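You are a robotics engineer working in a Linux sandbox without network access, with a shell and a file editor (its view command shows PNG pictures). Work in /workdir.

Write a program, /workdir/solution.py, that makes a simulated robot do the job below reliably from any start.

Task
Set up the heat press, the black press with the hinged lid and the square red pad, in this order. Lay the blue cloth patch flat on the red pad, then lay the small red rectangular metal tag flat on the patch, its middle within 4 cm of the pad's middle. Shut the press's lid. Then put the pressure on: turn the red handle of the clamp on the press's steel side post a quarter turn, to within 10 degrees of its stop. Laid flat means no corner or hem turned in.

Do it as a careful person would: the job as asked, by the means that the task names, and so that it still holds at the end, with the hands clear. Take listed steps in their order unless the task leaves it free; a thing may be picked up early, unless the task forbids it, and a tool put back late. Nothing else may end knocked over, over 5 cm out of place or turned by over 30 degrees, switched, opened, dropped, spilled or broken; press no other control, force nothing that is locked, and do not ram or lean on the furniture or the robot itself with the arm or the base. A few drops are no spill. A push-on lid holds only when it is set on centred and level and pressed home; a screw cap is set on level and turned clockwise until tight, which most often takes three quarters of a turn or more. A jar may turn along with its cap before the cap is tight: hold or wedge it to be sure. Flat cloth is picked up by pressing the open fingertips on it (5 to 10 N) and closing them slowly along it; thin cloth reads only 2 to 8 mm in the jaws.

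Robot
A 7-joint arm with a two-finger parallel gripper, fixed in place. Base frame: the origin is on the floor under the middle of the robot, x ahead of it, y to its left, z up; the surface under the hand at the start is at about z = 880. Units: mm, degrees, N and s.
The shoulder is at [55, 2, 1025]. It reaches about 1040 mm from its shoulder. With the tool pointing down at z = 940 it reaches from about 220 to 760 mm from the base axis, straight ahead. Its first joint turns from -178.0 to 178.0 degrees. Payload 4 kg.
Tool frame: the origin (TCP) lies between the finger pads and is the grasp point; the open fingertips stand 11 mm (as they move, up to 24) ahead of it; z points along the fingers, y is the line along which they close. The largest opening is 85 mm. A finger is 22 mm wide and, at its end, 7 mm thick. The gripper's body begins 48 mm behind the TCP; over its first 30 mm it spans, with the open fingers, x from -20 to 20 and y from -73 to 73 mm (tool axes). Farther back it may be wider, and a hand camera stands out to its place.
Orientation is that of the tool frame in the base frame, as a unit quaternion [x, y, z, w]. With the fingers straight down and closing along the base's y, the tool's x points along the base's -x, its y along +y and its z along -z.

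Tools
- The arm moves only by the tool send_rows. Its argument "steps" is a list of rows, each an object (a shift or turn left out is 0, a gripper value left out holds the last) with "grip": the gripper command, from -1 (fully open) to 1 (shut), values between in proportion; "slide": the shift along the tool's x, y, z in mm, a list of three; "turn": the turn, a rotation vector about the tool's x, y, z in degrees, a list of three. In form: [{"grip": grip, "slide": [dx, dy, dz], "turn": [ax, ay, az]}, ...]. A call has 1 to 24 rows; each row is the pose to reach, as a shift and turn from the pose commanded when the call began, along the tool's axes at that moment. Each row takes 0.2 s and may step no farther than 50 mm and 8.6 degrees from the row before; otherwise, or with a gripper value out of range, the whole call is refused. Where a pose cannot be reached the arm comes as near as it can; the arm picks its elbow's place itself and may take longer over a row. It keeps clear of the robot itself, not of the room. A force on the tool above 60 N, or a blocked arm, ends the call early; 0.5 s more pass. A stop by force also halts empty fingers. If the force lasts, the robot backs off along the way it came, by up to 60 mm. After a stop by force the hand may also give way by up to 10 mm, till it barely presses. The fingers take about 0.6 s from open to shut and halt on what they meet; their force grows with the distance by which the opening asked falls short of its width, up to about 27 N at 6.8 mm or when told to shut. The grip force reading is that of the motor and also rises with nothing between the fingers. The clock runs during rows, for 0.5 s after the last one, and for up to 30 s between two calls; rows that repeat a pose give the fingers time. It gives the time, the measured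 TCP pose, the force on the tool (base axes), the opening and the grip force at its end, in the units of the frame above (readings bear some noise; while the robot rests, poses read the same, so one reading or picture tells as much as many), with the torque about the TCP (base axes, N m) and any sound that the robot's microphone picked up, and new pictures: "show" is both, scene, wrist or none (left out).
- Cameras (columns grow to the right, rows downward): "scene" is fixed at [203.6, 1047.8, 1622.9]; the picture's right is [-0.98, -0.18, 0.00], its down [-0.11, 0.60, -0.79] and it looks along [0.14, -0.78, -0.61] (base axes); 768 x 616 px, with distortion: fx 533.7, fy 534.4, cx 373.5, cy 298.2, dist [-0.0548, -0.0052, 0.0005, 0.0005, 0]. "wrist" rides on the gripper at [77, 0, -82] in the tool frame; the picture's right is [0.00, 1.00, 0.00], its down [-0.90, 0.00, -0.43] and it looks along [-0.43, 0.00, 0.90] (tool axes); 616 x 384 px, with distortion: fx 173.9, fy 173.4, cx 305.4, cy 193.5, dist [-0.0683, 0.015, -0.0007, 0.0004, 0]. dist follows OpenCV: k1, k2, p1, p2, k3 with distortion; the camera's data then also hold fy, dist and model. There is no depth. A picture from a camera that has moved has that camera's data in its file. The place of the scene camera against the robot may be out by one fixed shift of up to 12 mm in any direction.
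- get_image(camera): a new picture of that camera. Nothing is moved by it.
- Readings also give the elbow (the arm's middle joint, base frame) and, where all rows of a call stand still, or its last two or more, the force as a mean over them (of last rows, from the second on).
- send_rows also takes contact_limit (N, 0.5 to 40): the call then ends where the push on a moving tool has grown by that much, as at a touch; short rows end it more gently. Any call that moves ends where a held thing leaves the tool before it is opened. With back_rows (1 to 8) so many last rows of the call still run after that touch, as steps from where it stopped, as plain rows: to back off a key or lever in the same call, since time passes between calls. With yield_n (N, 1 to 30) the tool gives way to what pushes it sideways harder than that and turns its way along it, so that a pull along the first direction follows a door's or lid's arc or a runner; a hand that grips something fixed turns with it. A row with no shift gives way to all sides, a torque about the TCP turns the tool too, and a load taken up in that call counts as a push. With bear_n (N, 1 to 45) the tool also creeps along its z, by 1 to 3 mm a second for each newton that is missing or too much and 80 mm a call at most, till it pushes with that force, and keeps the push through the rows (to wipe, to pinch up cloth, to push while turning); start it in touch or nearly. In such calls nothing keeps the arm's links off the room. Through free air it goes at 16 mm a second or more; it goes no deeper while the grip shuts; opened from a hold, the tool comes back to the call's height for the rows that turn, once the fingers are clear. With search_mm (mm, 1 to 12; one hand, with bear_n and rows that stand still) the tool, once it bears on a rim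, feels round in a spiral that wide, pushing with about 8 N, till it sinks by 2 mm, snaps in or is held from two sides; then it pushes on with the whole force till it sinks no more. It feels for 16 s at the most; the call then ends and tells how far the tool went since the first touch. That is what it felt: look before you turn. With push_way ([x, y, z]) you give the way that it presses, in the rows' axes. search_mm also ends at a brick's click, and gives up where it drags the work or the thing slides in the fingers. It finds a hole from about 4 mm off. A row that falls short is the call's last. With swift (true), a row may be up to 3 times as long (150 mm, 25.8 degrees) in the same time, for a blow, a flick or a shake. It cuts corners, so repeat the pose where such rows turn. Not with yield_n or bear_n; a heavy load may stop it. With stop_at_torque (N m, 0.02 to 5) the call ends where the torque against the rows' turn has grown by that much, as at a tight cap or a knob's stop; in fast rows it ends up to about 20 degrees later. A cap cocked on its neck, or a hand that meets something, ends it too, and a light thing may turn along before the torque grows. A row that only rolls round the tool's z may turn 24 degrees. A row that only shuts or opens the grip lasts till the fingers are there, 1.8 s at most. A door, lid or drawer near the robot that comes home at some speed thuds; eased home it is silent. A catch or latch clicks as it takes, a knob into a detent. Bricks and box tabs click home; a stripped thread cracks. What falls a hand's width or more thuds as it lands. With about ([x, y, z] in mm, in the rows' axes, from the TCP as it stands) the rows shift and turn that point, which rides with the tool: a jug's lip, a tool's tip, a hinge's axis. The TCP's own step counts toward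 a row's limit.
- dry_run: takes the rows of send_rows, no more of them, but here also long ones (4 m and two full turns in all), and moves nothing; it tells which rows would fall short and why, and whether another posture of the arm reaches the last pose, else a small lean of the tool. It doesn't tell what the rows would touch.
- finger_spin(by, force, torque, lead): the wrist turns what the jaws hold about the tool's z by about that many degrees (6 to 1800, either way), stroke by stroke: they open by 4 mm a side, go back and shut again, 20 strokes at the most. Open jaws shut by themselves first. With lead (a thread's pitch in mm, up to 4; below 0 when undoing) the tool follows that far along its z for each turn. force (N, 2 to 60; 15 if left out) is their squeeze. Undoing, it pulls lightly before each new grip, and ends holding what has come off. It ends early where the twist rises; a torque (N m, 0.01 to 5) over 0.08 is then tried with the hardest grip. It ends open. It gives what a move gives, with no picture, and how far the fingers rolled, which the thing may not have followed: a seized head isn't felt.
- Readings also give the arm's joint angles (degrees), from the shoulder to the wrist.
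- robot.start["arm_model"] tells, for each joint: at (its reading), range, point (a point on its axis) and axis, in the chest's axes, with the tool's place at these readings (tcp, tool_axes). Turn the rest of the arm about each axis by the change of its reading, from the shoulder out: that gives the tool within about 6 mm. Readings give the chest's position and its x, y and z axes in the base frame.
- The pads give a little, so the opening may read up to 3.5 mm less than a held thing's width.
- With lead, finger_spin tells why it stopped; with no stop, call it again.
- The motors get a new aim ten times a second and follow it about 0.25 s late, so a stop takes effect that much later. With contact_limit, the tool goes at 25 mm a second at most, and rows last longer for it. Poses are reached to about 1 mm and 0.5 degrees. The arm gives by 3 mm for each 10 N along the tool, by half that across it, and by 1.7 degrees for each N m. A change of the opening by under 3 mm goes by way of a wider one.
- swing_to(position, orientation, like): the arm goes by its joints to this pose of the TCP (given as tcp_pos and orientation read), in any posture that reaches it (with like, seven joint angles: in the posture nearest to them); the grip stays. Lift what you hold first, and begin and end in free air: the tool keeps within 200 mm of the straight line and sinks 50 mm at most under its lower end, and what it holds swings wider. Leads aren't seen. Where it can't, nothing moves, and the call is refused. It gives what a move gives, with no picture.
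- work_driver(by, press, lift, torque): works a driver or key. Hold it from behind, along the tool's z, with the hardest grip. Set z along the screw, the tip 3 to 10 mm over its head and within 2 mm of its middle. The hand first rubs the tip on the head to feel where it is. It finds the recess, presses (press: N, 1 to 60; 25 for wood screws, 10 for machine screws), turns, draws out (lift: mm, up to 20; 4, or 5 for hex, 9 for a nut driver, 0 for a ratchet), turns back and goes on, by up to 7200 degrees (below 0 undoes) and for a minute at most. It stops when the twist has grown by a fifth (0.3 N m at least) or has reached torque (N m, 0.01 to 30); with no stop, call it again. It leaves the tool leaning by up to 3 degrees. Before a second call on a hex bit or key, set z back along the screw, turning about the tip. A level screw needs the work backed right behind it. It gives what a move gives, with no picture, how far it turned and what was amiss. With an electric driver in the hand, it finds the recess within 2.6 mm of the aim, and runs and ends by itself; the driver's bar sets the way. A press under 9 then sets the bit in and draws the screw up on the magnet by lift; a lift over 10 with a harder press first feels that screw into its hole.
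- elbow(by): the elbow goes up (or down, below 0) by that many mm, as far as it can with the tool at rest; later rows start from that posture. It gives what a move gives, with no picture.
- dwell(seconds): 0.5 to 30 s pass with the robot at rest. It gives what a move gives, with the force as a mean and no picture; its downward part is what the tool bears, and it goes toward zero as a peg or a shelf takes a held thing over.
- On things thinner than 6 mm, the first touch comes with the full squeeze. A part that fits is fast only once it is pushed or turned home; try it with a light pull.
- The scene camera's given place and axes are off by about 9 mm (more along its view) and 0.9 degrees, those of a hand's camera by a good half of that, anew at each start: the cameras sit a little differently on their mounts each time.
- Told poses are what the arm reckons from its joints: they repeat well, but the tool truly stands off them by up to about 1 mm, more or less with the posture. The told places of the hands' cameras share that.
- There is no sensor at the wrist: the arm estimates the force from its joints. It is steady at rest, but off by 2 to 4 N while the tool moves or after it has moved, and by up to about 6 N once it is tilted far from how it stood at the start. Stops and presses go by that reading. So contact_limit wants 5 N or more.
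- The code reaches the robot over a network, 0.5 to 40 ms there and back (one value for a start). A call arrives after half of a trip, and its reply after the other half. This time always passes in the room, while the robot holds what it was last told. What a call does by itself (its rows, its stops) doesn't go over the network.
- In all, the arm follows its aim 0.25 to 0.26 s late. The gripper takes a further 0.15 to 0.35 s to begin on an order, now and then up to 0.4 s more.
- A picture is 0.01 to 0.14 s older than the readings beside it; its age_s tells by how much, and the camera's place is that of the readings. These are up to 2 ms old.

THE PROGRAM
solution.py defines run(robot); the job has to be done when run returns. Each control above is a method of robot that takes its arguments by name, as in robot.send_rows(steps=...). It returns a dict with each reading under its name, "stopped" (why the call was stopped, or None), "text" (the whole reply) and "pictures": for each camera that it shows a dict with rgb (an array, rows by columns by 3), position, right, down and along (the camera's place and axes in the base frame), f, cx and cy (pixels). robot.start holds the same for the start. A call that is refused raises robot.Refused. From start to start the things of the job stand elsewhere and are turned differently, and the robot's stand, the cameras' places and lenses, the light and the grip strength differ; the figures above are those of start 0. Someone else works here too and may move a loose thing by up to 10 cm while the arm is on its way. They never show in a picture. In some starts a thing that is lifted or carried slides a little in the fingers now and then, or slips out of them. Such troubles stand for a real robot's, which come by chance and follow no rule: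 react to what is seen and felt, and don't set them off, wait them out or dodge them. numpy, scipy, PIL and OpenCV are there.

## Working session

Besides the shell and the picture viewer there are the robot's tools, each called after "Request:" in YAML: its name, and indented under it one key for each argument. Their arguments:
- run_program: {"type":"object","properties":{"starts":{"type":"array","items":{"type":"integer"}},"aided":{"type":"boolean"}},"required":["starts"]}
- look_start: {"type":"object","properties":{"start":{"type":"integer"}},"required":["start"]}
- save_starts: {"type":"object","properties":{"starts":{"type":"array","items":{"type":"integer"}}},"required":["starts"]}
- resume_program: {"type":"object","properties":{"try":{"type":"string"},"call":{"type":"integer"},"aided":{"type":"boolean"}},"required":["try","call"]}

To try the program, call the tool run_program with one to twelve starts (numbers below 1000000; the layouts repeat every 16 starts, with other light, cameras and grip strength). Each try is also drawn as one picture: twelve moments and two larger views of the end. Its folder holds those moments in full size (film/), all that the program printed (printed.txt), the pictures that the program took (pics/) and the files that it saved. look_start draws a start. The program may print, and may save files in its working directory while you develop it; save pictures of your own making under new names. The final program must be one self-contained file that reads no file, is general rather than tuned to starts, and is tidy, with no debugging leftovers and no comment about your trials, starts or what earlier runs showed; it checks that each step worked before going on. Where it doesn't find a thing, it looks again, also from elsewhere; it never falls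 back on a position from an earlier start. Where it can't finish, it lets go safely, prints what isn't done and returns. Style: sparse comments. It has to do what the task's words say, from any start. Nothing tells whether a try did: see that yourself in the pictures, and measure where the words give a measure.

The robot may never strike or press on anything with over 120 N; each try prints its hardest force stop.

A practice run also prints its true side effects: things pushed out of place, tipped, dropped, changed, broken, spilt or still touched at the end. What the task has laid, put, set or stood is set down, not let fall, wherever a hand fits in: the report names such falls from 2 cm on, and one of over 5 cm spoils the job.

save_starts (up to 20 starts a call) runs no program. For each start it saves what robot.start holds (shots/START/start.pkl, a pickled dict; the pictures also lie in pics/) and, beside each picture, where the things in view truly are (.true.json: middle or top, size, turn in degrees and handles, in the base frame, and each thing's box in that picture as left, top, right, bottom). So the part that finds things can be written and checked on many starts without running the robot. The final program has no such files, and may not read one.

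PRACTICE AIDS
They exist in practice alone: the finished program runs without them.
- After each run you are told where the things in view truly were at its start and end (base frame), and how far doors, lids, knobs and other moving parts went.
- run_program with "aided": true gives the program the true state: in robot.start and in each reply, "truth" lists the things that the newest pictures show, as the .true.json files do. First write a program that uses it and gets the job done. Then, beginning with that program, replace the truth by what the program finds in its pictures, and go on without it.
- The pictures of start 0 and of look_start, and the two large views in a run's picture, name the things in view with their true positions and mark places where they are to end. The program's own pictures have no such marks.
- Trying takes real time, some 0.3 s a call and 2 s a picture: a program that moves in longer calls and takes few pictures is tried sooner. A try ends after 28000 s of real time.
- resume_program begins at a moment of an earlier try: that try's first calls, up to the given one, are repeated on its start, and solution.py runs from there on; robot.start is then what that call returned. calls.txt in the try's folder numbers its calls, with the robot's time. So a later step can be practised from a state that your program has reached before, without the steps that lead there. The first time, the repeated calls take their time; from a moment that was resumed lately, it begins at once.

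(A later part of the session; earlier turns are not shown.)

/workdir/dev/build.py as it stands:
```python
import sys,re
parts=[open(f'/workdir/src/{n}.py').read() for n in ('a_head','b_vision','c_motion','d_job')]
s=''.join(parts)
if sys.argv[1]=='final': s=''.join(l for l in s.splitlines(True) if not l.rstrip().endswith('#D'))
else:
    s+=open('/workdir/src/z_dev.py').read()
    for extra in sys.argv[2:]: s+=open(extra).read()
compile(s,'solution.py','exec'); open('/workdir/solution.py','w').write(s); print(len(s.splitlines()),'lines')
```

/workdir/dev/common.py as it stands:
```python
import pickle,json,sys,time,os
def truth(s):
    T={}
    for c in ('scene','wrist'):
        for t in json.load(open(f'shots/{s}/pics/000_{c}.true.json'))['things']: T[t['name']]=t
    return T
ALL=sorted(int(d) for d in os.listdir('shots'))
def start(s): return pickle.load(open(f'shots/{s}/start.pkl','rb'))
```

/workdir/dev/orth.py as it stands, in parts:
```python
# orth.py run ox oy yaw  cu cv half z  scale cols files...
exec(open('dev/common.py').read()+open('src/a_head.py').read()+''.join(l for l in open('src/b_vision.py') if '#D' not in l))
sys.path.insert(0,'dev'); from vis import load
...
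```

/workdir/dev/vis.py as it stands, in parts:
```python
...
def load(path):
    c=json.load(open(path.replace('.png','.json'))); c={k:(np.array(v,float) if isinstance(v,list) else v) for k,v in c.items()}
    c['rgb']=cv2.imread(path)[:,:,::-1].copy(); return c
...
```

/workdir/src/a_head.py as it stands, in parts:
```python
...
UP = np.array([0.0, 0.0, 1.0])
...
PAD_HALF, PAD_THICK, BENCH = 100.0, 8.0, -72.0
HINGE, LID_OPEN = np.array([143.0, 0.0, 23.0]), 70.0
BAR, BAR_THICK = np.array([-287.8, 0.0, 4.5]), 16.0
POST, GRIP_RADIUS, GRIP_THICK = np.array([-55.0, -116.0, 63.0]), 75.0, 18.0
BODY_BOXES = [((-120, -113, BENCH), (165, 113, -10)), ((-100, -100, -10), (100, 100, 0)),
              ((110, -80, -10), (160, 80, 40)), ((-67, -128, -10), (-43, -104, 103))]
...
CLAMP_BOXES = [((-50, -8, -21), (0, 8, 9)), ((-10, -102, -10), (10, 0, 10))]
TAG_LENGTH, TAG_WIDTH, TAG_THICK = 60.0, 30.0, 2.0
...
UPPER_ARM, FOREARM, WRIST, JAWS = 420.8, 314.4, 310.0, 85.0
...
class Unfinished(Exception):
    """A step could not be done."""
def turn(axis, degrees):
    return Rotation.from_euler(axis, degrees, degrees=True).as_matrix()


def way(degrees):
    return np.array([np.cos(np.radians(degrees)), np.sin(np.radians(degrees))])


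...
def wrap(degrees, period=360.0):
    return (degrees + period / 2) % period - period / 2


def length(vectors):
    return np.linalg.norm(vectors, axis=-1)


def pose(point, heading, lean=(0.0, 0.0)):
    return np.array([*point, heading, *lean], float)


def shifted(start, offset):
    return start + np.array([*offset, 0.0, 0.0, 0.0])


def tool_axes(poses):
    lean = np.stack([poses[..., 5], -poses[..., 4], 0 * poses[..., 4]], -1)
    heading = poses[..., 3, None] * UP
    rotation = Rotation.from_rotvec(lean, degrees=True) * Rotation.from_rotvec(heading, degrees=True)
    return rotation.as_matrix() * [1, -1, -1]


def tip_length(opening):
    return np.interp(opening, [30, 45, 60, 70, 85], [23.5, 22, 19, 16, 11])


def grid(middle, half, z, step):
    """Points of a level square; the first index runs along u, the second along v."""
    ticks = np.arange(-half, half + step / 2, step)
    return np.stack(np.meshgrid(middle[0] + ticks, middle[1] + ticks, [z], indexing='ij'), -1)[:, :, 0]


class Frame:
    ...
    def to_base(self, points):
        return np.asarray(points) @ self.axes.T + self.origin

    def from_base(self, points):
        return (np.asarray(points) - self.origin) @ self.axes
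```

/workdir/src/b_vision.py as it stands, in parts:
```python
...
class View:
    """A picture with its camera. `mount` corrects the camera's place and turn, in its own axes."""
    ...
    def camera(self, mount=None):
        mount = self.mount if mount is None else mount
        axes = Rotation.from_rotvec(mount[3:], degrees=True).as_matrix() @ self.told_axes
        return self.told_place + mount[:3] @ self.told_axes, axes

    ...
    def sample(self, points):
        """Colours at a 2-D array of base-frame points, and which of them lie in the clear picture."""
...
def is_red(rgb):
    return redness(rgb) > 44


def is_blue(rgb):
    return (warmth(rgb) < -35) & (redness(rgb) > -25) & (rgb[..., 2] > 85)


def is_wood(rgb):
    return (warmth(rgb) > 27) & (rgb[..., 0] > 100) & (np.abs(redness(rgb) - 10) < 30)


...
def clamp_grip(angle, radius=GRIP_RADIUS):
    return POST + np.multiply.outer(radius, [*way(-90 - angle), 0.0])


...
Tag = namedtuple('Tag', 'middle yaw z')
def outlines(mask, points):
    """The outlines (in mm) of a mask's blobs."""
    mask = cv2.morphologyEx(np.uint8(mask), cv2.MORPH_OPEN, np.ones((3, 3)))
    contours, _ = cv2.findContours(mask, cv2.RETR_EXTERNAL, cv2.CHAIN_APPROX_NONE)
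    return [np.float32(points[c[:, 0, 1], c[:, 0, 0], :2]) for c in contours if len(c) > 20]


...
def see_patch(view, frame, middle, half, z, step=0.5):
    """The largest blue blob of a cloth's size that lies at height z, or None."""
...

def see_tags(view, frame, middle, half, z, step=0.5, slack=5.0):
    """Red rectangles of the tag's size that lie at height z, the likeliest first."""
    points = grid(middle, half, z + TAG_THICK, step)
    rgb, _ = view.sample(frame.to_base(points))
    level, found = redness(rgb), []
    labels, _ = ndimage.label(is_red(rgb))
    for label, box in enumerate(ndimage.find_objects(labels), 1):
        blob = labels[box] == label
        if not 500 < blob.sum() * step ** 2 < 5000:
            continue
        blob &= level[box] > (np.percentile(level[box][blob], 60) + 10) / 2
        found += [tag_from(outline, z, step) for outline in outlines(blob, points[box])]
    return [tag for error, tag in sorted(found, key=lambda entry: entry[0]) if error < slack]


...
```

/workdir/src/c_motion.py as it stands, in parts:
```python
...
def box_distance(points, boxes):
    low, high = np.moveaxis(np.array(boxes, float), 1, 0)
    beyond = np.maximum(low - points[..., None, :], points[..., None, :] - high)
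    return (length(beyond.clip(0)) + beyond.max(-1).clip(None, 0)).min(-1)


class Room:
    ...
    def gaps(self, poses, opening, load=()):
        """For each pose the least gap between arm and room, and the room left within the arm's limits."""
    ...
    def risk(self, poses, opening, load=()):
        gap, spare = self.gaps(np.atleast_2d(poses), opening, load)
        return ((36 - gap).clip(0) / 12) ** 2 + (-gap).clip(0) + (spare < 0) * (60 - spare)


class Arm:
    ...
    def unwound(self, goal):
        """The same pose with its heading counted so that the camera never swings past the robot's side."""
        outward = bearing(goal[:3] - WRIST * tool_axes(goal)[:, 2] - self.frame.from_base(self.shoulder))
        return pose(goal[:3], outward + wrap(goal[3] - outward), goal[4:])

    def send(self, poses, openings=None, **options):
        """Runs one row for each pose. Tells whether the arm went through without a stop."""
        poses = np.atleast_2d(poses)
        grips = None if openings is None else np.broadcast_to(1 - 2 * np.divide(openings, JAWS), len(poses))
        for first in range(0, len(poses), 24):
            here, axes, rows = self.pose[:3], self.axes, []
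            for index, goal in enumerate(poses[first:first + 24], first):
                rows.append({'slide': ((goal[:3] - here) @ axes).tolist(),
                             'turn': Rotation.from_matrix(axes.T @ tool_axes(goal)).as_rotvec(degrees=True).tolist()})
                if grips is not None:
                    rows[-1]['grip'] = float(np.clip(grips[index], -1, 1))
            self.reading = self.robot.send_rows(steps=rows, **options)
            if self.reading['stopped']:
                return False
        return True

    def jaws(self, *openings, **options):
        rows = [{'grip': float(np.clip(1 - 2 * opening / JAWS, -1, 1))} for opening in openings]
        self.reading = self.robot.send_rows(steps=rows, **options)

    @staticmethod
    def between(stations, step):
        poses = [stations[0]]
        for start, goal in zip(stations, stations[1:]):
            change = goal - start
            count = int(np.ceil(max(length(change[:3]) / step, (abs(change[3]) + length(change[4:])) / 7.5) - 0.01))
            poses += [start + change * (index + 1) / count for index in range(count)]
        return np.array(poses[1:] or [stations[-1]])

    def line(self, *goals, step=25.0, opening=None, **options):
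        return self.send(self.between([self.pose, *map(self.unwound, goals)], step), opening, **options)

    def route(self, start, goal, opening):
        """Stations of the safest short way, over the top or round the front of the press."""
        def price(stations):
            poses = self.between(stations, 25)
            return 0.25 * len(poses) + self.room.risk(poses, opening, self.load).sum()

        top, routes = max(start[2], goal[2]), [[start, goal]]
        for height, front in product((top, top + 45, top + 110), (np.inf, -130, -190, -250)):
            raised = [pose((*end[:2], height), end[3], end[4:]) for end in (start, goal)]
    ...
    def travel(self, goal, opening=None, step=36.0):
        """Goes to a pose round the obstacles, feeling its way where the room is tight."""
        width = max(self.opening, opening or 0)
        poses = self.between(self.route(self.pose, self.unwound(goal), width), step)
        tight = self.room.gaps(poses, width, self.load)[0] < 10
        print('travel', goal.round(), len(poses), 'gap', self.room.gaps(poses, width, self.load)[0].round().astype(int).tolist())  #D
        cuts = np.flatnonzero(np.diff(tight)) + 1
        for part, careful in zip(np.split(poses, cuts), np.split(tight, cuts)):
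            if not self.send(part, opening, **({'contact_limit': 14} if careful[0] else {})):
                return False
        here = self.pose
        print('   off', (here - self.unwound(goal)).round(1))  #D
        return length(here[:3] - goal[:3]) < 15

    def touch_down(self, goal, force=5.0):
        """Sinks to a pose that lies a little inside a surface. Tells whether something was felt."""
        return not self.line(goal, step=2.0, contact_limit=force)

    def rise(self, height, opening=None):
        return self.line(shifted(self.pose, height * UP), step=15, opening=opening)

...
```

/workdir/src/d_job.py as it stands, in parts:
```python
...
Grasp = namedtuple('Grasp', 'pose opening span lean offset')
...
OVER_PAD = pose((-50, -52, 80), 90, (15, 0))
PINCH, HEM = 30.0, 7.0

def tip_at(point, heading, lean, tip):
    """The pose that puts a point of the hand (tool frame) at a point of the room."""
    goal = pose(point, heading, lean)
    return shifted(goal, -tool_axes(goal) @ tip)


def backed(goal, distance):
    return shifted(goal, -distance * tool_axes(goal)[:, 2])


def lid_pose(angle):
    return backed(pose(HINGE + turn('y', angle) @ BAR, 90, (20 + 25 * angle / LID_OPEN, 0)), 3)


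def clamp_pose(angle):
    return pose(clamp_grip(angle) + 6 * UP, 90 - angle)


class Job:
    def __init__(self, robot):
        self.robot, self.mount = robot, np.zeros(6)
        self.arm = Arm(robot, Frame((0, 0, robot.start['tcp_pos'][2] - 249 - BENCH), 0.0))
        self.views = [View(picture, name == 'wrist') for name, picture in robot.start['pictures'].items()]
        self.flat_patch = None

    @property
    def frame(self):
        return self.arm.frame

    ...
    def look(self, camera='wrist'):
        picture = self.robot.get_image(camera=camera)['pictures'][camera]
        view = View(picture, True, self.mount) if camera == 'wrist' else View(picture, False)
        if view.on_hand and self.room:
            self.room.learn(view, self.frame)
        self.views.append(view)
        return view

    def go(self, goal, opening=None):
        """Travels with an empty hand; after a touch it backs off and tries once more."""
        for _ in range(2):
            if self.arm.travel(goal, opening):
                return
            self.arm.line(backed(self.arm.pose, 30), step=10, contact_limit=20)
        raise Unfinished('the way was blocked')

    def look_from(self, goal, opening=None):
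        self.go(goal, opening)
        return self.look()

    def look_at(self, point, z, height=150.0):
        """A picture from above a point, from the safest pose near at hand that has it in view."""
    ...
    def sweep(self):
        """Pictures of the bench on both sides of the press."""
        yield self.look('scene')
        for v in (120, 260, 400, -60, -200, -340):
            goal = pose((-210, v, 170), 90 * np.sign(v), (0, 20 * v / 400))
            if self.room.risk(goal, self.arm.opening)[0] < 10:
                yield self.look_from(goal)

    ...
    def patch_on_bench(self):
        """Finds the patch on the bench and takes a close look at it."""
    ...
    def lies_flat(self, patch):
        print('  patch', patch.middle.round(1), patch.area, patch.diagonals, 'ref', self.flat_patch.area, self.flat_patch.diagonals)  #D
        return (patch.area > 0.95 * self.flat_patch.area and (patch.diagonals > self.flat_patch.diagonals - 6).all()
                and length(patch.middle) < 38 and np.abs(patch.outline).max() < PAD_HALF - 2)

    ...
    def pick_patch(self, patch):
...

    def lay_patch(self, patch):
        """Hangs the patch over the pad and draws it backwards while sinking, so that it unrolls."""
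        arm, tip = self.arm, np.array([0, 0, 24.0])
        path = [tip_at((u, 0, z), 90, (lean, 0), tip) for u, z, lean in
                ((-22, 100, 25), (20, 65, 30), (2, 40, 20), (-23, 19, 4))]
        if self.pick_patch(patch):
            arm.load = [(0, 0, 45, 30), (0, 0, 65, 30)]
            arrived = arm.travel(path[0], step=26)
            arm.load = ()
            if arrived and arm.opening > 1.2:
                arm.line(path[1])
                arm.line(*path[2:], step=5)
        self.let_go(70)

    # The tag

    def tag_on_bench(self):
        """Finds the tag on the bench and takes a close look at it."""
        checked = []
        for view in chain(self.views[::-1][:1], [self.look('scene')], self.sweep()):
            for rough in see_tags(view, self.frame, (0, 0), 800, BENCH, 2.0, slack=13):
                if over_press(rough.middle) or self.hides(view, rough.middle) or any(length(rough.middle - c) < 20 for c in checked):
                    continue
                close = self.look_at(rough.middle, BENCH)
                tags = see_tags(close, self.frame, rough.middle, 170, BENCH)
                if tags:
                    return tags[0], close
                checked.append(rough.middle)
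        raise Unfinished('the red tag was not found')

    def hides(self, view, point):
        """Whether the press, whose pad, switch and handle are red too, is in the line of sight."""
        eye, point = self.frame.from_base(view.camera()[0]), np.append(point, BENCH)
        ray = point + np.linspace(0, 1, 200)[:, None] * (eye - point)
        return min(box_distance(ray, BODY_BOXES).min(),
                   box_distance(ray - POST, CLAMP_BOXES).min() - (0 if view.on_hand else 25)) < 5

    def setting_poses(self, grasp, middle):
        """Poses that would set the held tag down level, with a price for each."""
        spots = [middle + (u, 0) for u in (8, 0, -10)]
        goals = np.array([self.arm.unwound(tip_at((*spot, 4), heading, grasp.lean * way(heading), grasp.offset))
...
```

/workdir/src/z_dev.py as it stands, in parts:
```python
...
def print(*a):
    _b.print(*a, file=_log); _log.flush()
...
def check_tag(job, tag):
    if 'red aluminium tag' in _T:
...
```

View /workdir/pics/b.png

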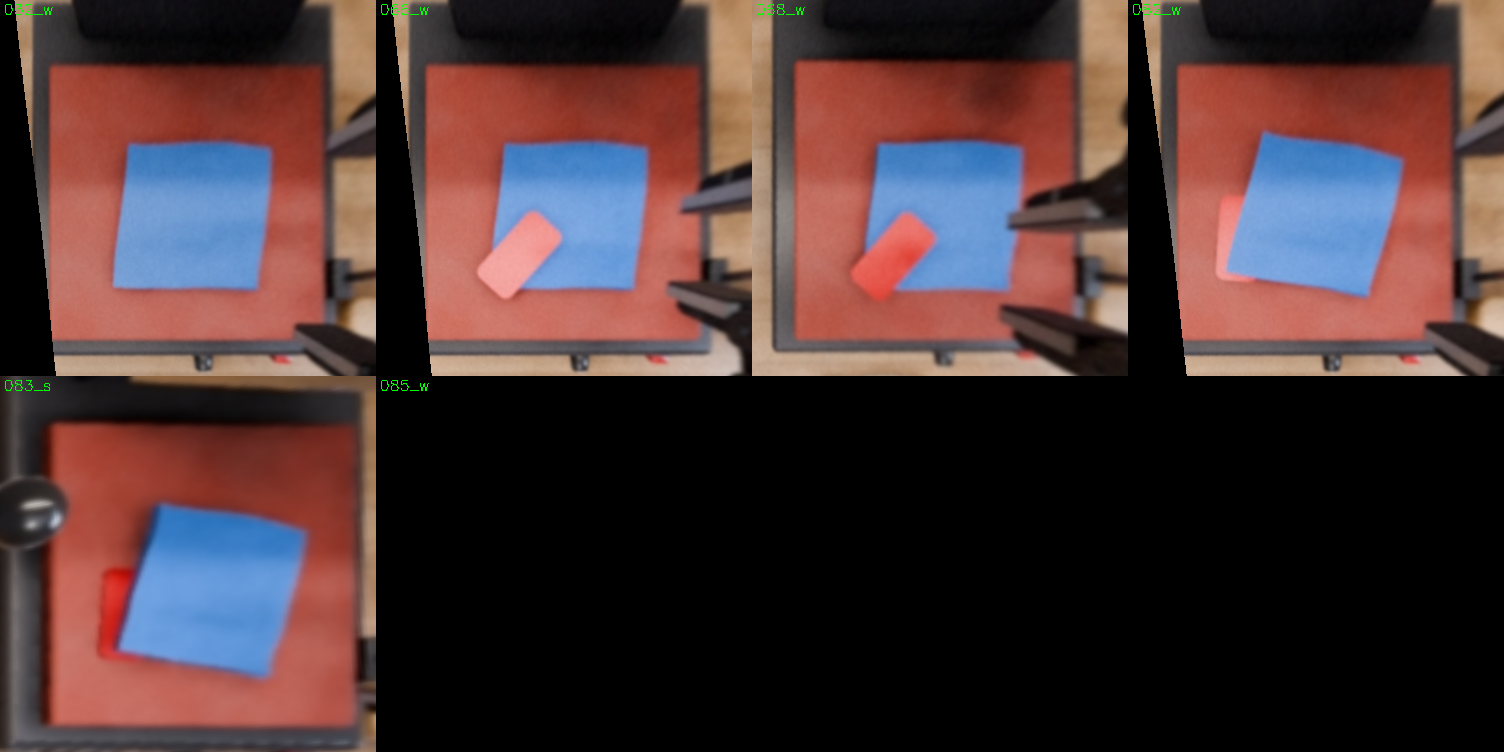

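```bash
cd /workdir; python3 - <<'E'
s=open('src/b_vision.py').read()
a=s.index('def see_tags')
s=s[:a]+'''def spot_tags(view, frame):
    """The middles of red blobs on the bench that might be the tag, the likeliest first."""
    points, found = grid((0, 0), 800, BENCH + TAG_THICK, 2.0), []
    for outline in outlines(is_red(view.sample(frame.to_base(points))[0]), points):
        middle, size, _ = cv2.minAreaRect(outline)
        found.append((np.abs(np.sort(size) - (TAG_WIDTH, TAG_LENGTH)).max(), middle))
    return [np.array(middle) for error, middle in sorted(found) if error < 13]


def see_tag(view, frame, middle, reach, z):
    """The red rectangle of the tag's size that stands out on all four sides, or None."""
    yaw, half = 0.0, np.array([TAG_LENGTH, TAG_WIDTH]) / 2
    for reach, step, turns in ((reach, 1.5, range(0, 180, 6)), (4, 0.5, range(-5, 6))):
        fits, (ends, flanks, strip) = [], np.round(np.append(half, 2.5) / step).astype(int)
        for angle in yaw + np.array(turns):
            points = grid((0, 0), reach + 36, z + TAG_THICK, step) @ turn('z', angle).T + (*middle, 0)
            rgb, _ = view.sample(frame.to_base(points))
            sides = []
            for axis, offset, width in ((0, ends, flanks), (1, flanks, ends)):
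                mean = ndimage.uniform_filter1d(rgb, int(1.6 * width) | 1, axis=1 - axis)
                mean = ndimage.uniform_filter1d(mean, 2 * strip - 1, axis=axis)
                contrast = length(np.roll(mean, strip, axis) - np.roll(mean, -strip, axis))
                sides += [np.roll(contrast, offset, axis), np.roll(contrast, -offset, axis)]
            red = ndimage.uniform_filter(np.float32(is_red(rgb)), (2 * ends - 3, 2 * flanks - 3))
            inner = (np.abs(grid((0, 0), reach + 36, 0, step)) <= reach).all(-1)
            score = np.prod(sides, axis=0) * ((red > 0.93) & (np.min(sides, axis=0) > 13) & inner)
            at = np.unravel_index(score.argmax(), score.shape)
            fits.append((score[at], angle, points[at][:2]))
        score, yaw, middle = max(fits, key=lambda fit: fit[0])
        print('  tagfit', round(score ** .25), yaw, middle.round(1))  #D
        if score < 22 ** 4:
            return None
    return Tag(middle, yaw, z)


def see_clamp(view, frame):
    """How far the clamp's handle is turned, from a picture taken above it, or None."""
    angles = np.arange(-25.0, 116.0)
    points = np.array([clamp_grip(angle, np.linspace(58, 92, 12)) for angle in angles])
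    red = is_red(view.sample(frame.to_base(points))[0]).mean(1) > 0.8
    return np.median(angles[red]) if 6 < red.sum() < 25 else None


def pad_shows(view, frame):
    rgb, _ = view.sample(frame.to_base(grid((0, 0), PAD_HALF - 15, 0, 4.0)))
    return (is_red(rgb) | is_blue(rgb)).mean() > 0.08


'''
open('src/b_vision.py','w').write(s)

s=open('src/d_job.py').read()
a=s.index('    def lay_patch')
s=s[:a]+'''    def lay_patch(self, patch):
        """Hangs the patch over the pad and draws it backwards while sinking, so that it unrolls."""
        arm = self.arm
        path = [tip_at((u, 0, z), 90, (lean, 0), (0, 0, 24)) for u, z, lean in
                ((-18, 100, 25), (24, 65, 30), (6, 40, 20), (-19, 19, 4))]
        if self.pick_patch(patch):
            arm.load = [(0, 0, 45, 30), (0, 0, 65, 30)]
            laid = arm.travel(path[0], step=26) and arm.line(path[1]) and arm.line(*path[2:], step=5)
            if not laid and arm.opening > 1.2:
                self.lower_load()
        self.let_go(70)

    # The tag

    def tag_on_bench(self):
        """Finds the tag on the bench and takes a close look at it."""
        for view in chain(self.views[-1:], self.sweep()):
            for rough in spot_tags(view, self.frame)[:3]:
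                if length(rough - self.room.shoulder[:2]) < 950 and not self.hides(view, rough):
                    close = self.look_at(rough, BENCH)
                    tag = see_tag(close, self.frame, rough, 130, BENCH)
                    if tag is not None:
                        self.tag_spot = tag.middle
                        return tag, close
        raise Unfinished('the red tag was not found')

    def hides(self, view, point):
        """Whether the press, whose pad, switch and handle are red too, is in the line of sight."""
        eye, point = self.frame.from_base(view.camera()[0]), np.append(point, BENCH)
        ray = point + np.linspace(0, 1, 200)[:, None] * (eye - point)
        return (box_distance(ray, BODY_BOXES).min() < 2
                or box_distance(ray - POST, CLAMP_BOXES).min() < (5 if view.on_hand else 30))

    def setting_pose(self, grasp, spot):
        """The cheapest pose that sets the held tag down level at a spot, and its price."""
        goals = np.array([self.arm.unwound(tip_at(spot, heading, grasp.lean * way(heading), grasp.offset))
                          for heading in range(0, 360, 15)])
        prices = np.abs(goals[:, 3] - grasp.pose[3]) / 90
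        for height in (15, 45):
            prices += self.room.risk(shifted(goals, height * UP), grasp.opening)
        return goals[prices.argmin()], prices.min()

    def plan_grasp(self, tag, view, spot):
        """The hand leans about its closing line, so that a corner of each finger reaches down beside the tag."""
        points = grid(tag.middle, 80, tag.z, 1.0)
        rgb, seen = view.sample(self.frame.to_base(points))
        offsets = points[..., :2] - tag.middle
        on_tag = (np.abs(offsets @ turn('z', tag.yaw)[:2, :2]) < (TAG_LENGTH / 2 + 3, TAG_WIDTH / 2 + 3)).all(-1)
        clutter = ndimage.binary_opening(seen & ~is_wood(rgb) & ~on_tag, iterations=2) & (tag.z == BENCH)
        choices = []
        for quarter, lean, side, gap in product(range(4), (14, 19, 24, 29, 35), (1, -1), (7, 4)):
            heading, span = tag.yaw + 90 * quarter, (TAG_WIDTH, TAG_LENGTH)[quarter % 2]
            for shift in (0,) if quarter % 2 else (0, -10, 10):
                corner = np.array([-8 * side, 0, tip_length(span)])
                place = np.append(tag.middle + shift * way(heading), tag.z + 1)
                goal = self.arm.unwound(tip_at(place, heading, lean * side * way(heading), corner))
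                along, across = (offsets @ way(heading) - shift) * side, np.abs(offsets @ way(heading + 90))
                under = (along > -9) & (along < 21) & (across > span / 2) & (across < span / 2 + gap + 11)
                repeats = sum(length(goal[:3] - old[:3]) < 6 and abs(goal[3] - old[3]) < 20 for old in self.missed)
                price = (self.room.risk([shifted(goal, 12 * UP), backed(goal, 85)], span + 2 * gap).sum() + 8 * repeats
                         + (clutter & under).sum() / 6 + (lean / 14) ** 2 + quarter % 2 + abs(shift) / 8 + 4 / gap)
                offset = (np.append(tag.middle, tag.z + 1) - goal[:3]) @ tool_axes(goal)
                choices.append((price, Grasp(goal, span + 2 * gap, span, lean * side, offset)))
        choices = sorted(choices, key=lambda choice: choice[0])[:24]
        price, grasp = min(choices, key=lambda choice: choice[0] + self.setting_pose(choice[1], spot)[1])
        print('  grasp', round(price, 1), round(self.setting_pose(grasp, spot)[1], 1), grasp.pose.round(), grasp.lean, grasp.opening, self.room.gaps(grasp.pose[None], grasp.opening))  #D
        if self.room.gaps(grasp.pose[None], grasp.opening)[1][0] < -15:
            raise Unfinished('the red tag is out of reach')
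        return grasp

    def reach_tag(self, tag, view, spot):
        """Brings the open fingers just over the tag, following it if it is moved. None if it is lost."""
        arm = self.arm
        for _ in range(4):
            grasp = self.plan_grasp(tag, view, spot)
            view = self.look_from(backed(grasp.pose, 85), grasp.opening)
            planned, tag = tag, see_tag(view, self.frame, tag.middle, 115, tag.z)
            if tag is None:
                return None
            check_tag(self, tag)  #D
            turned = wrap(tag.yaw - planned.yaw, 180)
            if length(tag.middle - planned.middle) < 6 and abs(turned) < 6:
                heading = grasp.pose[3] + turned
                goal = tip_at((*tag.middle, tag.z + 1), heading, grasp.lean * way(heading), grasp.offset)
                path = [backed(shifted(goal, 9 * UP), distance) for distance in (45, 15, 0)]
                tight = self.room.gaps(np.array(path), grasp.opening)[0].min() < 10
                if not arm.line(*path[1:], step=15, contact_limit=12 if tight else None):
                    self.missed.append(goal)
                    return None
                return grasp._replace(pose=goal)
        return None

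    def pick_tag(self, tag, view, spot):
        arm, grasp = self.arm, self.reach_tag(tag, view, spot)
        if grasp is None:
            return None
        if arm.touch_down(shifted(grasp.pose, -12 * UP)):
            print('  touch', (arm.pose - grasp.pose).round(1))  #D
            if grasp.span == TAG_WIDTH and tag.z == BENCH:
                arm.rise(-1.5)
            arm.jaws(grasp.span + 2, grasp.span - 5, grasp.span - 12)
            if self.holds(grasp.span) and arm.rise(22) and self.holds(grasp.span):
                return grasp
        self.missed.append(grasp.pose)
        return None

    def holds(self, width):
        return abs(self.arm.opening - width + 1) < 4

    def move_tag(self, tag, view, spot):
        """Picks the tag up and sets it down at a spot. Tells whether it left its place."""
        arm, grasp = self.arm, self.pick_tag(tag, view, spot)
        if grasp is not None:
            goal = self.setting_pose(grasp, spot)[0]
            arm.load = [(*(grasp.offset - (0, 0, 12)), 26)]
            if arm.travel(shifted(goal, 26 * UP), step=24) and arm.line(shifted(goal, 9 * UP), step=10):
                arm.touch_down(shifted(goal, -10 * UP))
                print('  touch', (arm.pose - goal).round(1))  #D
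            elif self.holds(grasp.span):
                self.lower_load()
        self.let_go(arm.opening + 12)
        return grasp is not None

    def fetch_tag(self, spot):
        for _ in range(6):
            if self.move_tag(*self.tag_on_bench(), spot):
                return
            self.arm.line(backed(self.arm.pose, 40), contact_limit=15)
            self.look()
        raise Unfinished('the red tag could not be picked up')

    @staticmethod
    def lies_on(tag, patch):
        hull = cv2.convexHull(patch.outline)
        corners = cv2.boxPoints((tuple(tag.middle), (TAG_LENGTH, TAG_WIDTH), float(tag.yaw)))
        return length(tag.middle) < 33 and all(cv2.pointPolygonTest(hull, tuple(c), True) > -3 for c in corners)

    def load_pad(self):
        """Looks at the pad and mends whatever is amiss, until patch and tag lie right."""
        self.flat_patch, spot = self.patch_on_bench(), None
        self.lay_patch(self.flat_patch)
        for _ in range(16):
            view = self.look_from(OVER_PAD)
            patch, tag = see_patch(view, self.frame, (0, 0), 105, 0.0), see_tag(view, self.frame, (0, 0), 110, 2.0)
            flat = patch is not None and self.lies_flat(patch)
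            if tag is None and flat:
                spot = np.append(patch.middle * max(0, 1 - 6 / length(patch.middle)), 4)
                self.fetch_tag(spot)
            elif tag is None:
                self.lay_patch(patch or self.patch_on_bench())
            elif patch is not None and not self.lies_on(tag, patch):
                self.move_tag(tag, view, spot)
            elif flat:
                return
            else:
                self.move_tag(tag, view, np.append(self.tag_spot, BENCH + 1))
        raise Unfinished('they would not lie right')

    # The lid and the clamp

    def shut_lid(self):
        arm, room = self.arm, self.room
        for _ in range(3):
            self.go(backed(lid_pose(room.lid), 80), 42)
            if arm.line(lid_pose(room.lid), step=10, contact_limit=15):
                arm.jaws(0, 0)
            if self.holds(BAR_THICK):
                swing = np.arange(room.lid - 2, 7, -2)
                ease = np.arange(min(room.lid, 7), -1.6, -0.4)
                if arm.send([lid_pose(angle) for angle in swing]):
                    arm.send([lid_pose(angle) for angle in ease], contact_limit=9)
                bar = backed(arm.pose, -3)[:3] - HINGE
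                room.lid = np.degrees(np.arctan2(bar[2], -bar[0]) - np.arctan2(BAR[2], -BAR[0]))
                print('  lid', room.lid)  #D
            self.let_go(36)
            if room.lid < 3 and not pad_shows(self.look_from(OVER_LID), self.frame):
                return
        raise Unfinished('the lid would not shut')

    def turn_clamp(self):
        arm, room = self.arm, self.room
        for attempt in range(5):
            view = self.look_from(shifted(clamp_pose(room.clamp), (80 + 25 * (attempt % 2)) * UP), 45)
            angle = see_clamp(view, self.frame)
            print('  clamp', angle)  #D
            if angle is None:
                continue
            room.clamp = angle
            if angle > 85:
                return
            if arm.line(shifted(clamp_pose(angle), 55 * UP)) and arm.line(clamp_pose(angle), step=10, contact_limit=15):
                arm.jaws(0, 0)
            if self.holds(GRIP_THICK):
                arm.send([clamp_pose(step) for step in np.linspace(angle, 91, int((91 - angle) / 4) + 2)[1:]])
                room.clamp = 90 - arm.pose[3]
            self.let_go(45)
        raise Unfinished('the handle would not turn to its stop')

    def lower_load(self):
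        here = self.arm.pose
        self.arm.line(shifted(here, (BENCH - here[2]) * UP), step=4, contact_limit=6)

    def let_go(self, opening):
        self.arm.load = ()
        self.arm.jaws(opening, opening, opening)
        self.arm.line(backed(self.arm.pose, 45), step=15)


def run(robot):
    job = Job(robot)
    steps = [('find the press', job.find_press), ('lay the patch and the tag', job.load_pad),
             ('shut the lid', job.shut_lid), ('turn the clamp', job.turn_clamp)]
    for index, (_, step) in enumerate(steps):
        try:
            step()
        except (Unfinished, robot.Refused) as reason:
            if job.arm.load:
                job.lower_load()
            job.let_go(max(job.arm.opening, 45))
            print(f'Not done: {"; ".join(name for name, _ in steps[index:])} ({reason}).')
            return
    print('The press is set up.')
'''
s=s.replace("        self.flat_patch = None\n","        self.flat_patch, self.tag_spot, self.missed = None, None, []\n")
s=s.replace("PINCH, HEM =","OVER_LID = pose((-150, -52, 140), 90, (15, 0))\nPINCH, HEM =")
open('src/d_job.py','w').write(s)

s=open('src/c_motion.py').read()
s=s.replace("""    def send(self, poses, openings=None, **options):
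        \"\"\"Runs one row for each pose. Tells whether the arm went through without a stop.\"\"\"
        poses = np.atleast_2d(poses)
        grips = None if openings is None else np.broadcast_to(1 - 2 * np.divide(openings, JAWS), len(poses))
        for first in range(0, len(poses), 24):
            here, axes, rows = self.pose[:3], self.axes, []
            for index, goal in enumerate(poses[first:first + 24], first):
                rows.append({'slide': ((goal[:3] - here) @ axes).tolist(),
                             'turn': Rotation.from_matrix(axes.T @ tool_axes(goal)).as_rotvec(degrees=True).tolist()})
                if grips is not None:
                    rows[-1]['grip'] = float(np.clip(grips[index], -1, 1))
""","""    @staticmethod
    def grip(opening):
        return {} if opening is None else {'grip': float(np.clip(1 - 2 * opening / JAWS, -1, 1))}

    def send(self, poses, opening=None, contact_limit=None):
        \"\"\"Runs one row for each pose. Tells whether the arm went through without a stop.\"\"\"
        options = {'contact_limit': contact_limit} if contact_limit else {}
        for first in range(0, len(poses), 24):
            here, axes = self.pose[:3], self.axes
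            rows = [{'slide': ((goal[:3] - here) @ axes).tolist(),
                     'turn': Rotation.from_matrix(axes.T @ tool_axes(goal)).as_rotvec(degrees=True).tolist(),
                     **self.grip(opening)} for goal in poses[first:first + 24]]
""")
s=s.replace("""        rows = [{'grip': float(np.clip(1 - 2 * opening / JAWS, -1, 1))} for opening in openings]
        self.reading = self.robot.send_rows(steps=rows, **options)""","""        self.reading = self.robot.send_rows(steps=[self.grip(opening) for opening in openings], **options)""")
s=s.replace("""    def line(self, *goals, step=25.0, opening=None, **options):
        return self.send(self.between([self.pose, *map(self.unwound, goals)], step), opening, **options)""","""    def line(self, *goals, step=25.0, contact_limit=None):
        return self.send(self.between([self.pose, *map(self.unwound, goals)], step), contact_limit=contact_limit)""")
s=s.replace("**({'contact_limit': 14} if careful[0] else {})","14 if careful[0] else None")
s=s.replace("""    def rise(self, height, opening=None):
        return self.line(shifted(self.pose, height * UP), step=15, opening=opening)""","""    def rise(self, height):
        return self.line(shifted(self.pose, height * UP), step=15)""")
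s=s.replace("""        here = self.pose
        print('   off', (here - self.unwound(goal)).round(1))  #D
        return length(here[:3] - goal[:3]) < 15""","""        return length(self.pose[:3] - goal[:3]) < 15""")
s=s.replace("""print('travel', goal.round(), len(poses), 'gap', self.room.gaps(poses, width, self.load)[0].round().astype(int).tolist())""","""print('travel', goal.round(), len(poses), 'gap,spare', [round(x.min()) for x in self.room.gaps(poses, width, self.load)])""")
open('src/c_motion.py','w').write(s)
E
cat > dev/t5.py <<'E'
exec(open('dev/common.py').read()+open('src/a_head.py').read()+open('src/b_vision.py').read())
sys.path.insert(0,'dev'); from vis import load
np.set_printoptions(precision=1,suppress=True,linewidth=170)
def V(p,m): return View(load(p),'wrist' in p,np.array(m,float))
m=[3.3,1,-7,.1,-.1,-.3]; f=Frame((485,230,952),0)
for n,c,r,z in (('032',(0,0),110,2),('066',(0,0),110,2),('068',(0,0),110,2),('082',(0,0),110,2),('035',(-94,278),130,-72),('038',(-94,278),115,-72),('054',(-161,269),115,-72),('054',(-185,470),60,-72)):
    t=time.time(); print(n,see_tag(V(f'runs/012_start2/pics/{n}_wrist.png',m),f,c,r,z),round(time.time()-t,2))
m=[-.3,4.3,2.7,-.1,.1,-.3]; f=Frame((535,230,952),0)
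for n,c,r,z in (('033',(0,0),110,2),('073',(0,0),110,2),('040',(16,260),115,-72)):
    print(n,see_tag(V(f'runs/012_start6/pics/{n}_wrist.png',m),f,c,r,z))
v=V('runs/012_start6/pics/094_wrist.png',m); print(see_clamp(v,f),pad_shows(v,f))
bad=[]
for s in ALL:
    st=start(s); T=truth(s); p=T['heat press pad']; f=Frame(p['top'],p['yaw']+90); t=f.from_base(T['red aluminium tag']['centre'])[:2]
    r=spot_tags(View(st['pictures']['scene'],False),f)
    if not r or length(r[0]-t)>45: bad.append((s,s%16,[x.round().tolist() for x in r]))
print(bad)
E
python3 dev/t5.py
```

```text
  tagfit 38 126.0 [-76.8  73.4]
  tagfit 32 125.0 [-76.8  71.6]
032 Tag(middle=array([-76.8,  71.6]), yaw=np.float64(125.0), z=2) 0.31
  tagfit 107 138.0 [-41.3  31.8]
  tagfit 98 138.0 [-40.9  31.5]
066 Tag(middle=array([-40.9,  31.5]), yaw=np.float64(138.0), z=2) 0.31
  tagfit 98 138.0 [-41.3  31.8]
  tagfit 89 138.0 [-41.7  31.5]
068 Tag(middle=array([-41.7,  31.5]), yaw=np.float64(138.0), z=2) 0.29
  tagfit 46 12.0 [-68.5  81.6]
  tagfit 38 16.0 [-70.2  80.5]
082 Tag(middle=array([-70.2,  80.5]), yaw=np.float64(16.0), z=2) 0.3
  tagfit 54 126.0 [-96.8 278.4]
  tagfit 49 129.0 [-96.5 278.1]
035 Tag(middle=array([-96.5, 278.1]), yaw=np.float64(129.0), z=-72) 0.34
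  tagfit 108 126.0 [-98.3 275.5]
  tagfit 99 129.0 [-98.  275.8]
038 Tag(middle=array([-98. , 275.8]), yaw=np.float64(129.0), z=-72) 0.3
  tagfit 56 126.0 [-164.7  270.7]
  tagfit 50 125.0 [-164.7  270.7]
054 Tag(middle=array([-164.7,  270.7]), yaw=np.float64(125.0), z=-72) 0.23
  tagfit 0 0.0 [-281.  374.]
054 None 0.08
  tagfit 37 120.0 [14.5 71.9]
  tagfit 30 123.0 [12.3 71.6]
033 Tag(middle=array([12.3, 71.6]), yaw=np.float64(123.0), z=2)
  tagfit 119 90.0 [-1.  -3.5]
  tagfit 107 90.0 [-1.  -3.5]
073 Tag(middle=array([-1. , -3.5]), yaw=np.float64(90.0), z=2)
  tagfit 72 90.0 [ 15.5 257.5]
  tagfit 67 93.0 [ 16. 257.]
040 Tag(middle=array([ 16., 257.]), yaw=np.float64(93.0), z=-72)
90.0 False
[(13, 13, [[-182.0, -417.0], [-97.0, 386.0]])]
```

```bash
cd /workdir; python3 - <<'E'
s=open('src/b_vision.py').read()
a=s.index('def see_tag(');b=s.index('def see_clamp')
s=s[:a]+'''def tag_fit(rgb, step):
    """How well a tag along the first axis fits at each point: red inside, with an edge all along each side."""
    ends, flanks, strip = np.round(np.array([TAG_LENGTH, TAG_WIDTH, 5]) / 2 / step).astype(int)
    fit = np.float32(ndimage.uniform_filter(np.float32(is_red(rgb)), (2 * ends - 3, 2 * flanks - 3)) > 0.93)
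    smooth = cv2.blur(rgb, (2 * strip - 1, 2 * strip - 1))
    for axis, offset, width in ((0, ends, flanks), (1, flanks, ends)):
        contrast = length(np.roll(smooth, strip, axis) - np.roll(smooth, -strip, axis))
        strength, share = (ndimage.uniform_filter1d(np.float32(values), int(1.6 * width) | 1, axis=1 - axis)
                           for values in (np.sqrt(contrast), contrast > 15))
        side = strength * (share > 0.85)
        fit *= np.roll(side, offset, axis) * np.roll(side, -offset, axis)
    return np.sqrt(fit)


def see_tag(view, frame, middle, reach, z):
    """The tag, if it lies at height z within reach of a point, else None."""
    yaw = 0.0
    for reach, step, turns in ((reach, 1.25, range(0, 180, 5)), (4, 0.5, range(-4, 5))):
        offsets, fits = grid((0, 0), reach + 36, 0, step), []
        for angle in yaw + np.array(turns):
            points = offsets @ turn('z', angle).T + (*middle, z + TAG_THICK)
            fit = tag_fit(view.sample(frame.to_base(points))[0], step) * (np.abs(offsets) <= reach).all(-1)
            at = np.unravel_index(fit.argmax(), fit.shape)
            fits.append((fit[at], angle, points[at][:2]))
        score, yaw, middle = max(fits, key=lambda entry: entry[0])
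        print('  tagfit', round(score), yaw, middle.round(1))  #D
        if score < 24:
            return None
    return Tag(middle, yaw, z)


'''+s[b:]
open('src/b_vision.py','w').write(s)
E
python3 dev/t5.py
```

```text
  tagfit 0 0.0 [-146. -146.]
032 None 0.38
  tagfit 110 135.0 [-41.   31.8]
  tagfit 106 138.0 [-41.   31.8]
066 Tag(middle=array([-41. ,  31.8]), yaw=np.float64(138.0), z=2) 0.4
  tagfit 94 140.0 [-41.2  31. ]
  tagfit 91 138.0 [-41.6  31.3]
068 Tag(middle=array([-41.6,  31.3]), yaw=np.float64(138.0), z=2) 0.4
  tagfit 0 0.0 [-146. -146.]
082 None 0.37
  tagfit 52 130.0 [-96.1 278.2]
  tagfit 49 129.0 [-96.1 278.2]
035 Tag(middle=array([-96.1, 278.2]), yaw=np.float64(129.0), z=-72) 0.5
  tagfit 102 130.0 [-98.  276.6]
  tagfit 98 129.0 [-98.1 275.9]
038 Tag(middle=array([-98.1, 275.9]), yaw=np.float64(129.0), z=-72) 0.41
  tagfit 51 125.0 [-165.5  270.7]
  tagfit 50 126.0 [-164.8  270.6]
054 Tag(middle=array([-164.8,  270.6]), yaw=np.float64(126.0), z=-72) 0.42
  tagfit 0 0.0 [-281.  374.]
054 None 0.17
  tagfit 0 0.0 [-146. -146.]
033 None
  tagfit 112 90.0 [-1.5 -3.5]
  tagfit 107 90.0 [-1.  -3.5]
073 Tag(middle=array([-1. , -3.5]), yaw=np.float64(90.0), z=2)
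  tagfit 69 95.0 [ 15.9 257.7]
  tagfit 67 93.0 [ 16.  257.2]
040 Tag(middle=array([ 16. , 257.2]), yaw=np.float64(93.0), z=-72)
90.0 False
[(13, 13, [[-182.0, -417.0], [-97.0, 386.0]])]
```

```bash
cd /workdir; python3 - <<'E'
s=open('src/b_vision.py').read()
s=s.replace('''    for outline in outlines(is_red(view.sample(frame.to_base(points))[0]), points):
        middle, size, _ = cv2.minAreaRect(outline)
        found.append((np.abs(np.sort(size) - (TAG_WIDTH, TAG_LENGTH)).max(), middle))
    return [np.array(middle) for error, middle in sorted(found) if error < 13]
''','''    rgb, _ = view.sample(frame.to_base(points))
    for outline in outlines(is_red(rgb), points):
        middle, size, _ = cv2.minAreaRect(outline)
        error = np.abs(np.sort(size) - (TAG_WIDTH, TAG_LENGTH)).max()
        if error < 16 and is_wood(rgb[length(points[..., :2] - middle) < 45]).mean() > 0.3:
            found.append((error, middle))
    return [np.array(middle) for _, middle in sorted(found)]
''')
s=s.replace('''def see_clamp(''','''def still_there(view, frame, tag):
    points = grid((0, 0), 1, 0, 0.2) * (25, 10, 0) @ turn('z', tag.yaw).T + (*tag.middle, tag.z + TAG_THICK)
    return is_red(view.sample(frame.to_base(points))[0]).mean() > 0.6


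def see_clamp(''')
open('src/b_vision.py','w').write(s)
s=open('src/d_job.py').read()
s=s.replace("""                return grasp._replace(pose=goal)
""","""                return grasp._replace(pose=goal) if still_there(self.look(), self.frame, tag) else None
""")
s=s.replace("""        self.let_go(arm.opening + 12)
        return grasp is not None""","""        self.let_go(min(max(arm.opening + 12, 42), 74))
        return grasp is not None""")
open('src/d_job.py','w').write(s)
E
python3 dev/t5.py | tail -1; python3 dev/build.py dev
cat > dev/lg.sh <<'E'
#!/bin/bash
# lg.sh run from-pattern n
sed -n "/$2/,\$p" /workdir/runs/$1/log.txt | grep -v '^  tagfit' | sed 's/q=\[[^]]*\]//; s/  */ /g; s/ L70.0 K0.0//; s/stopped in row \([0-9]*\): the force on the tool.\{0,12\}/STOP\1/; s/contact_limit/cl/' | cut -c1-170 | head -${3:-60}
E
chmod +x dev/lg.sh
```

```text
[]
971 lines
```

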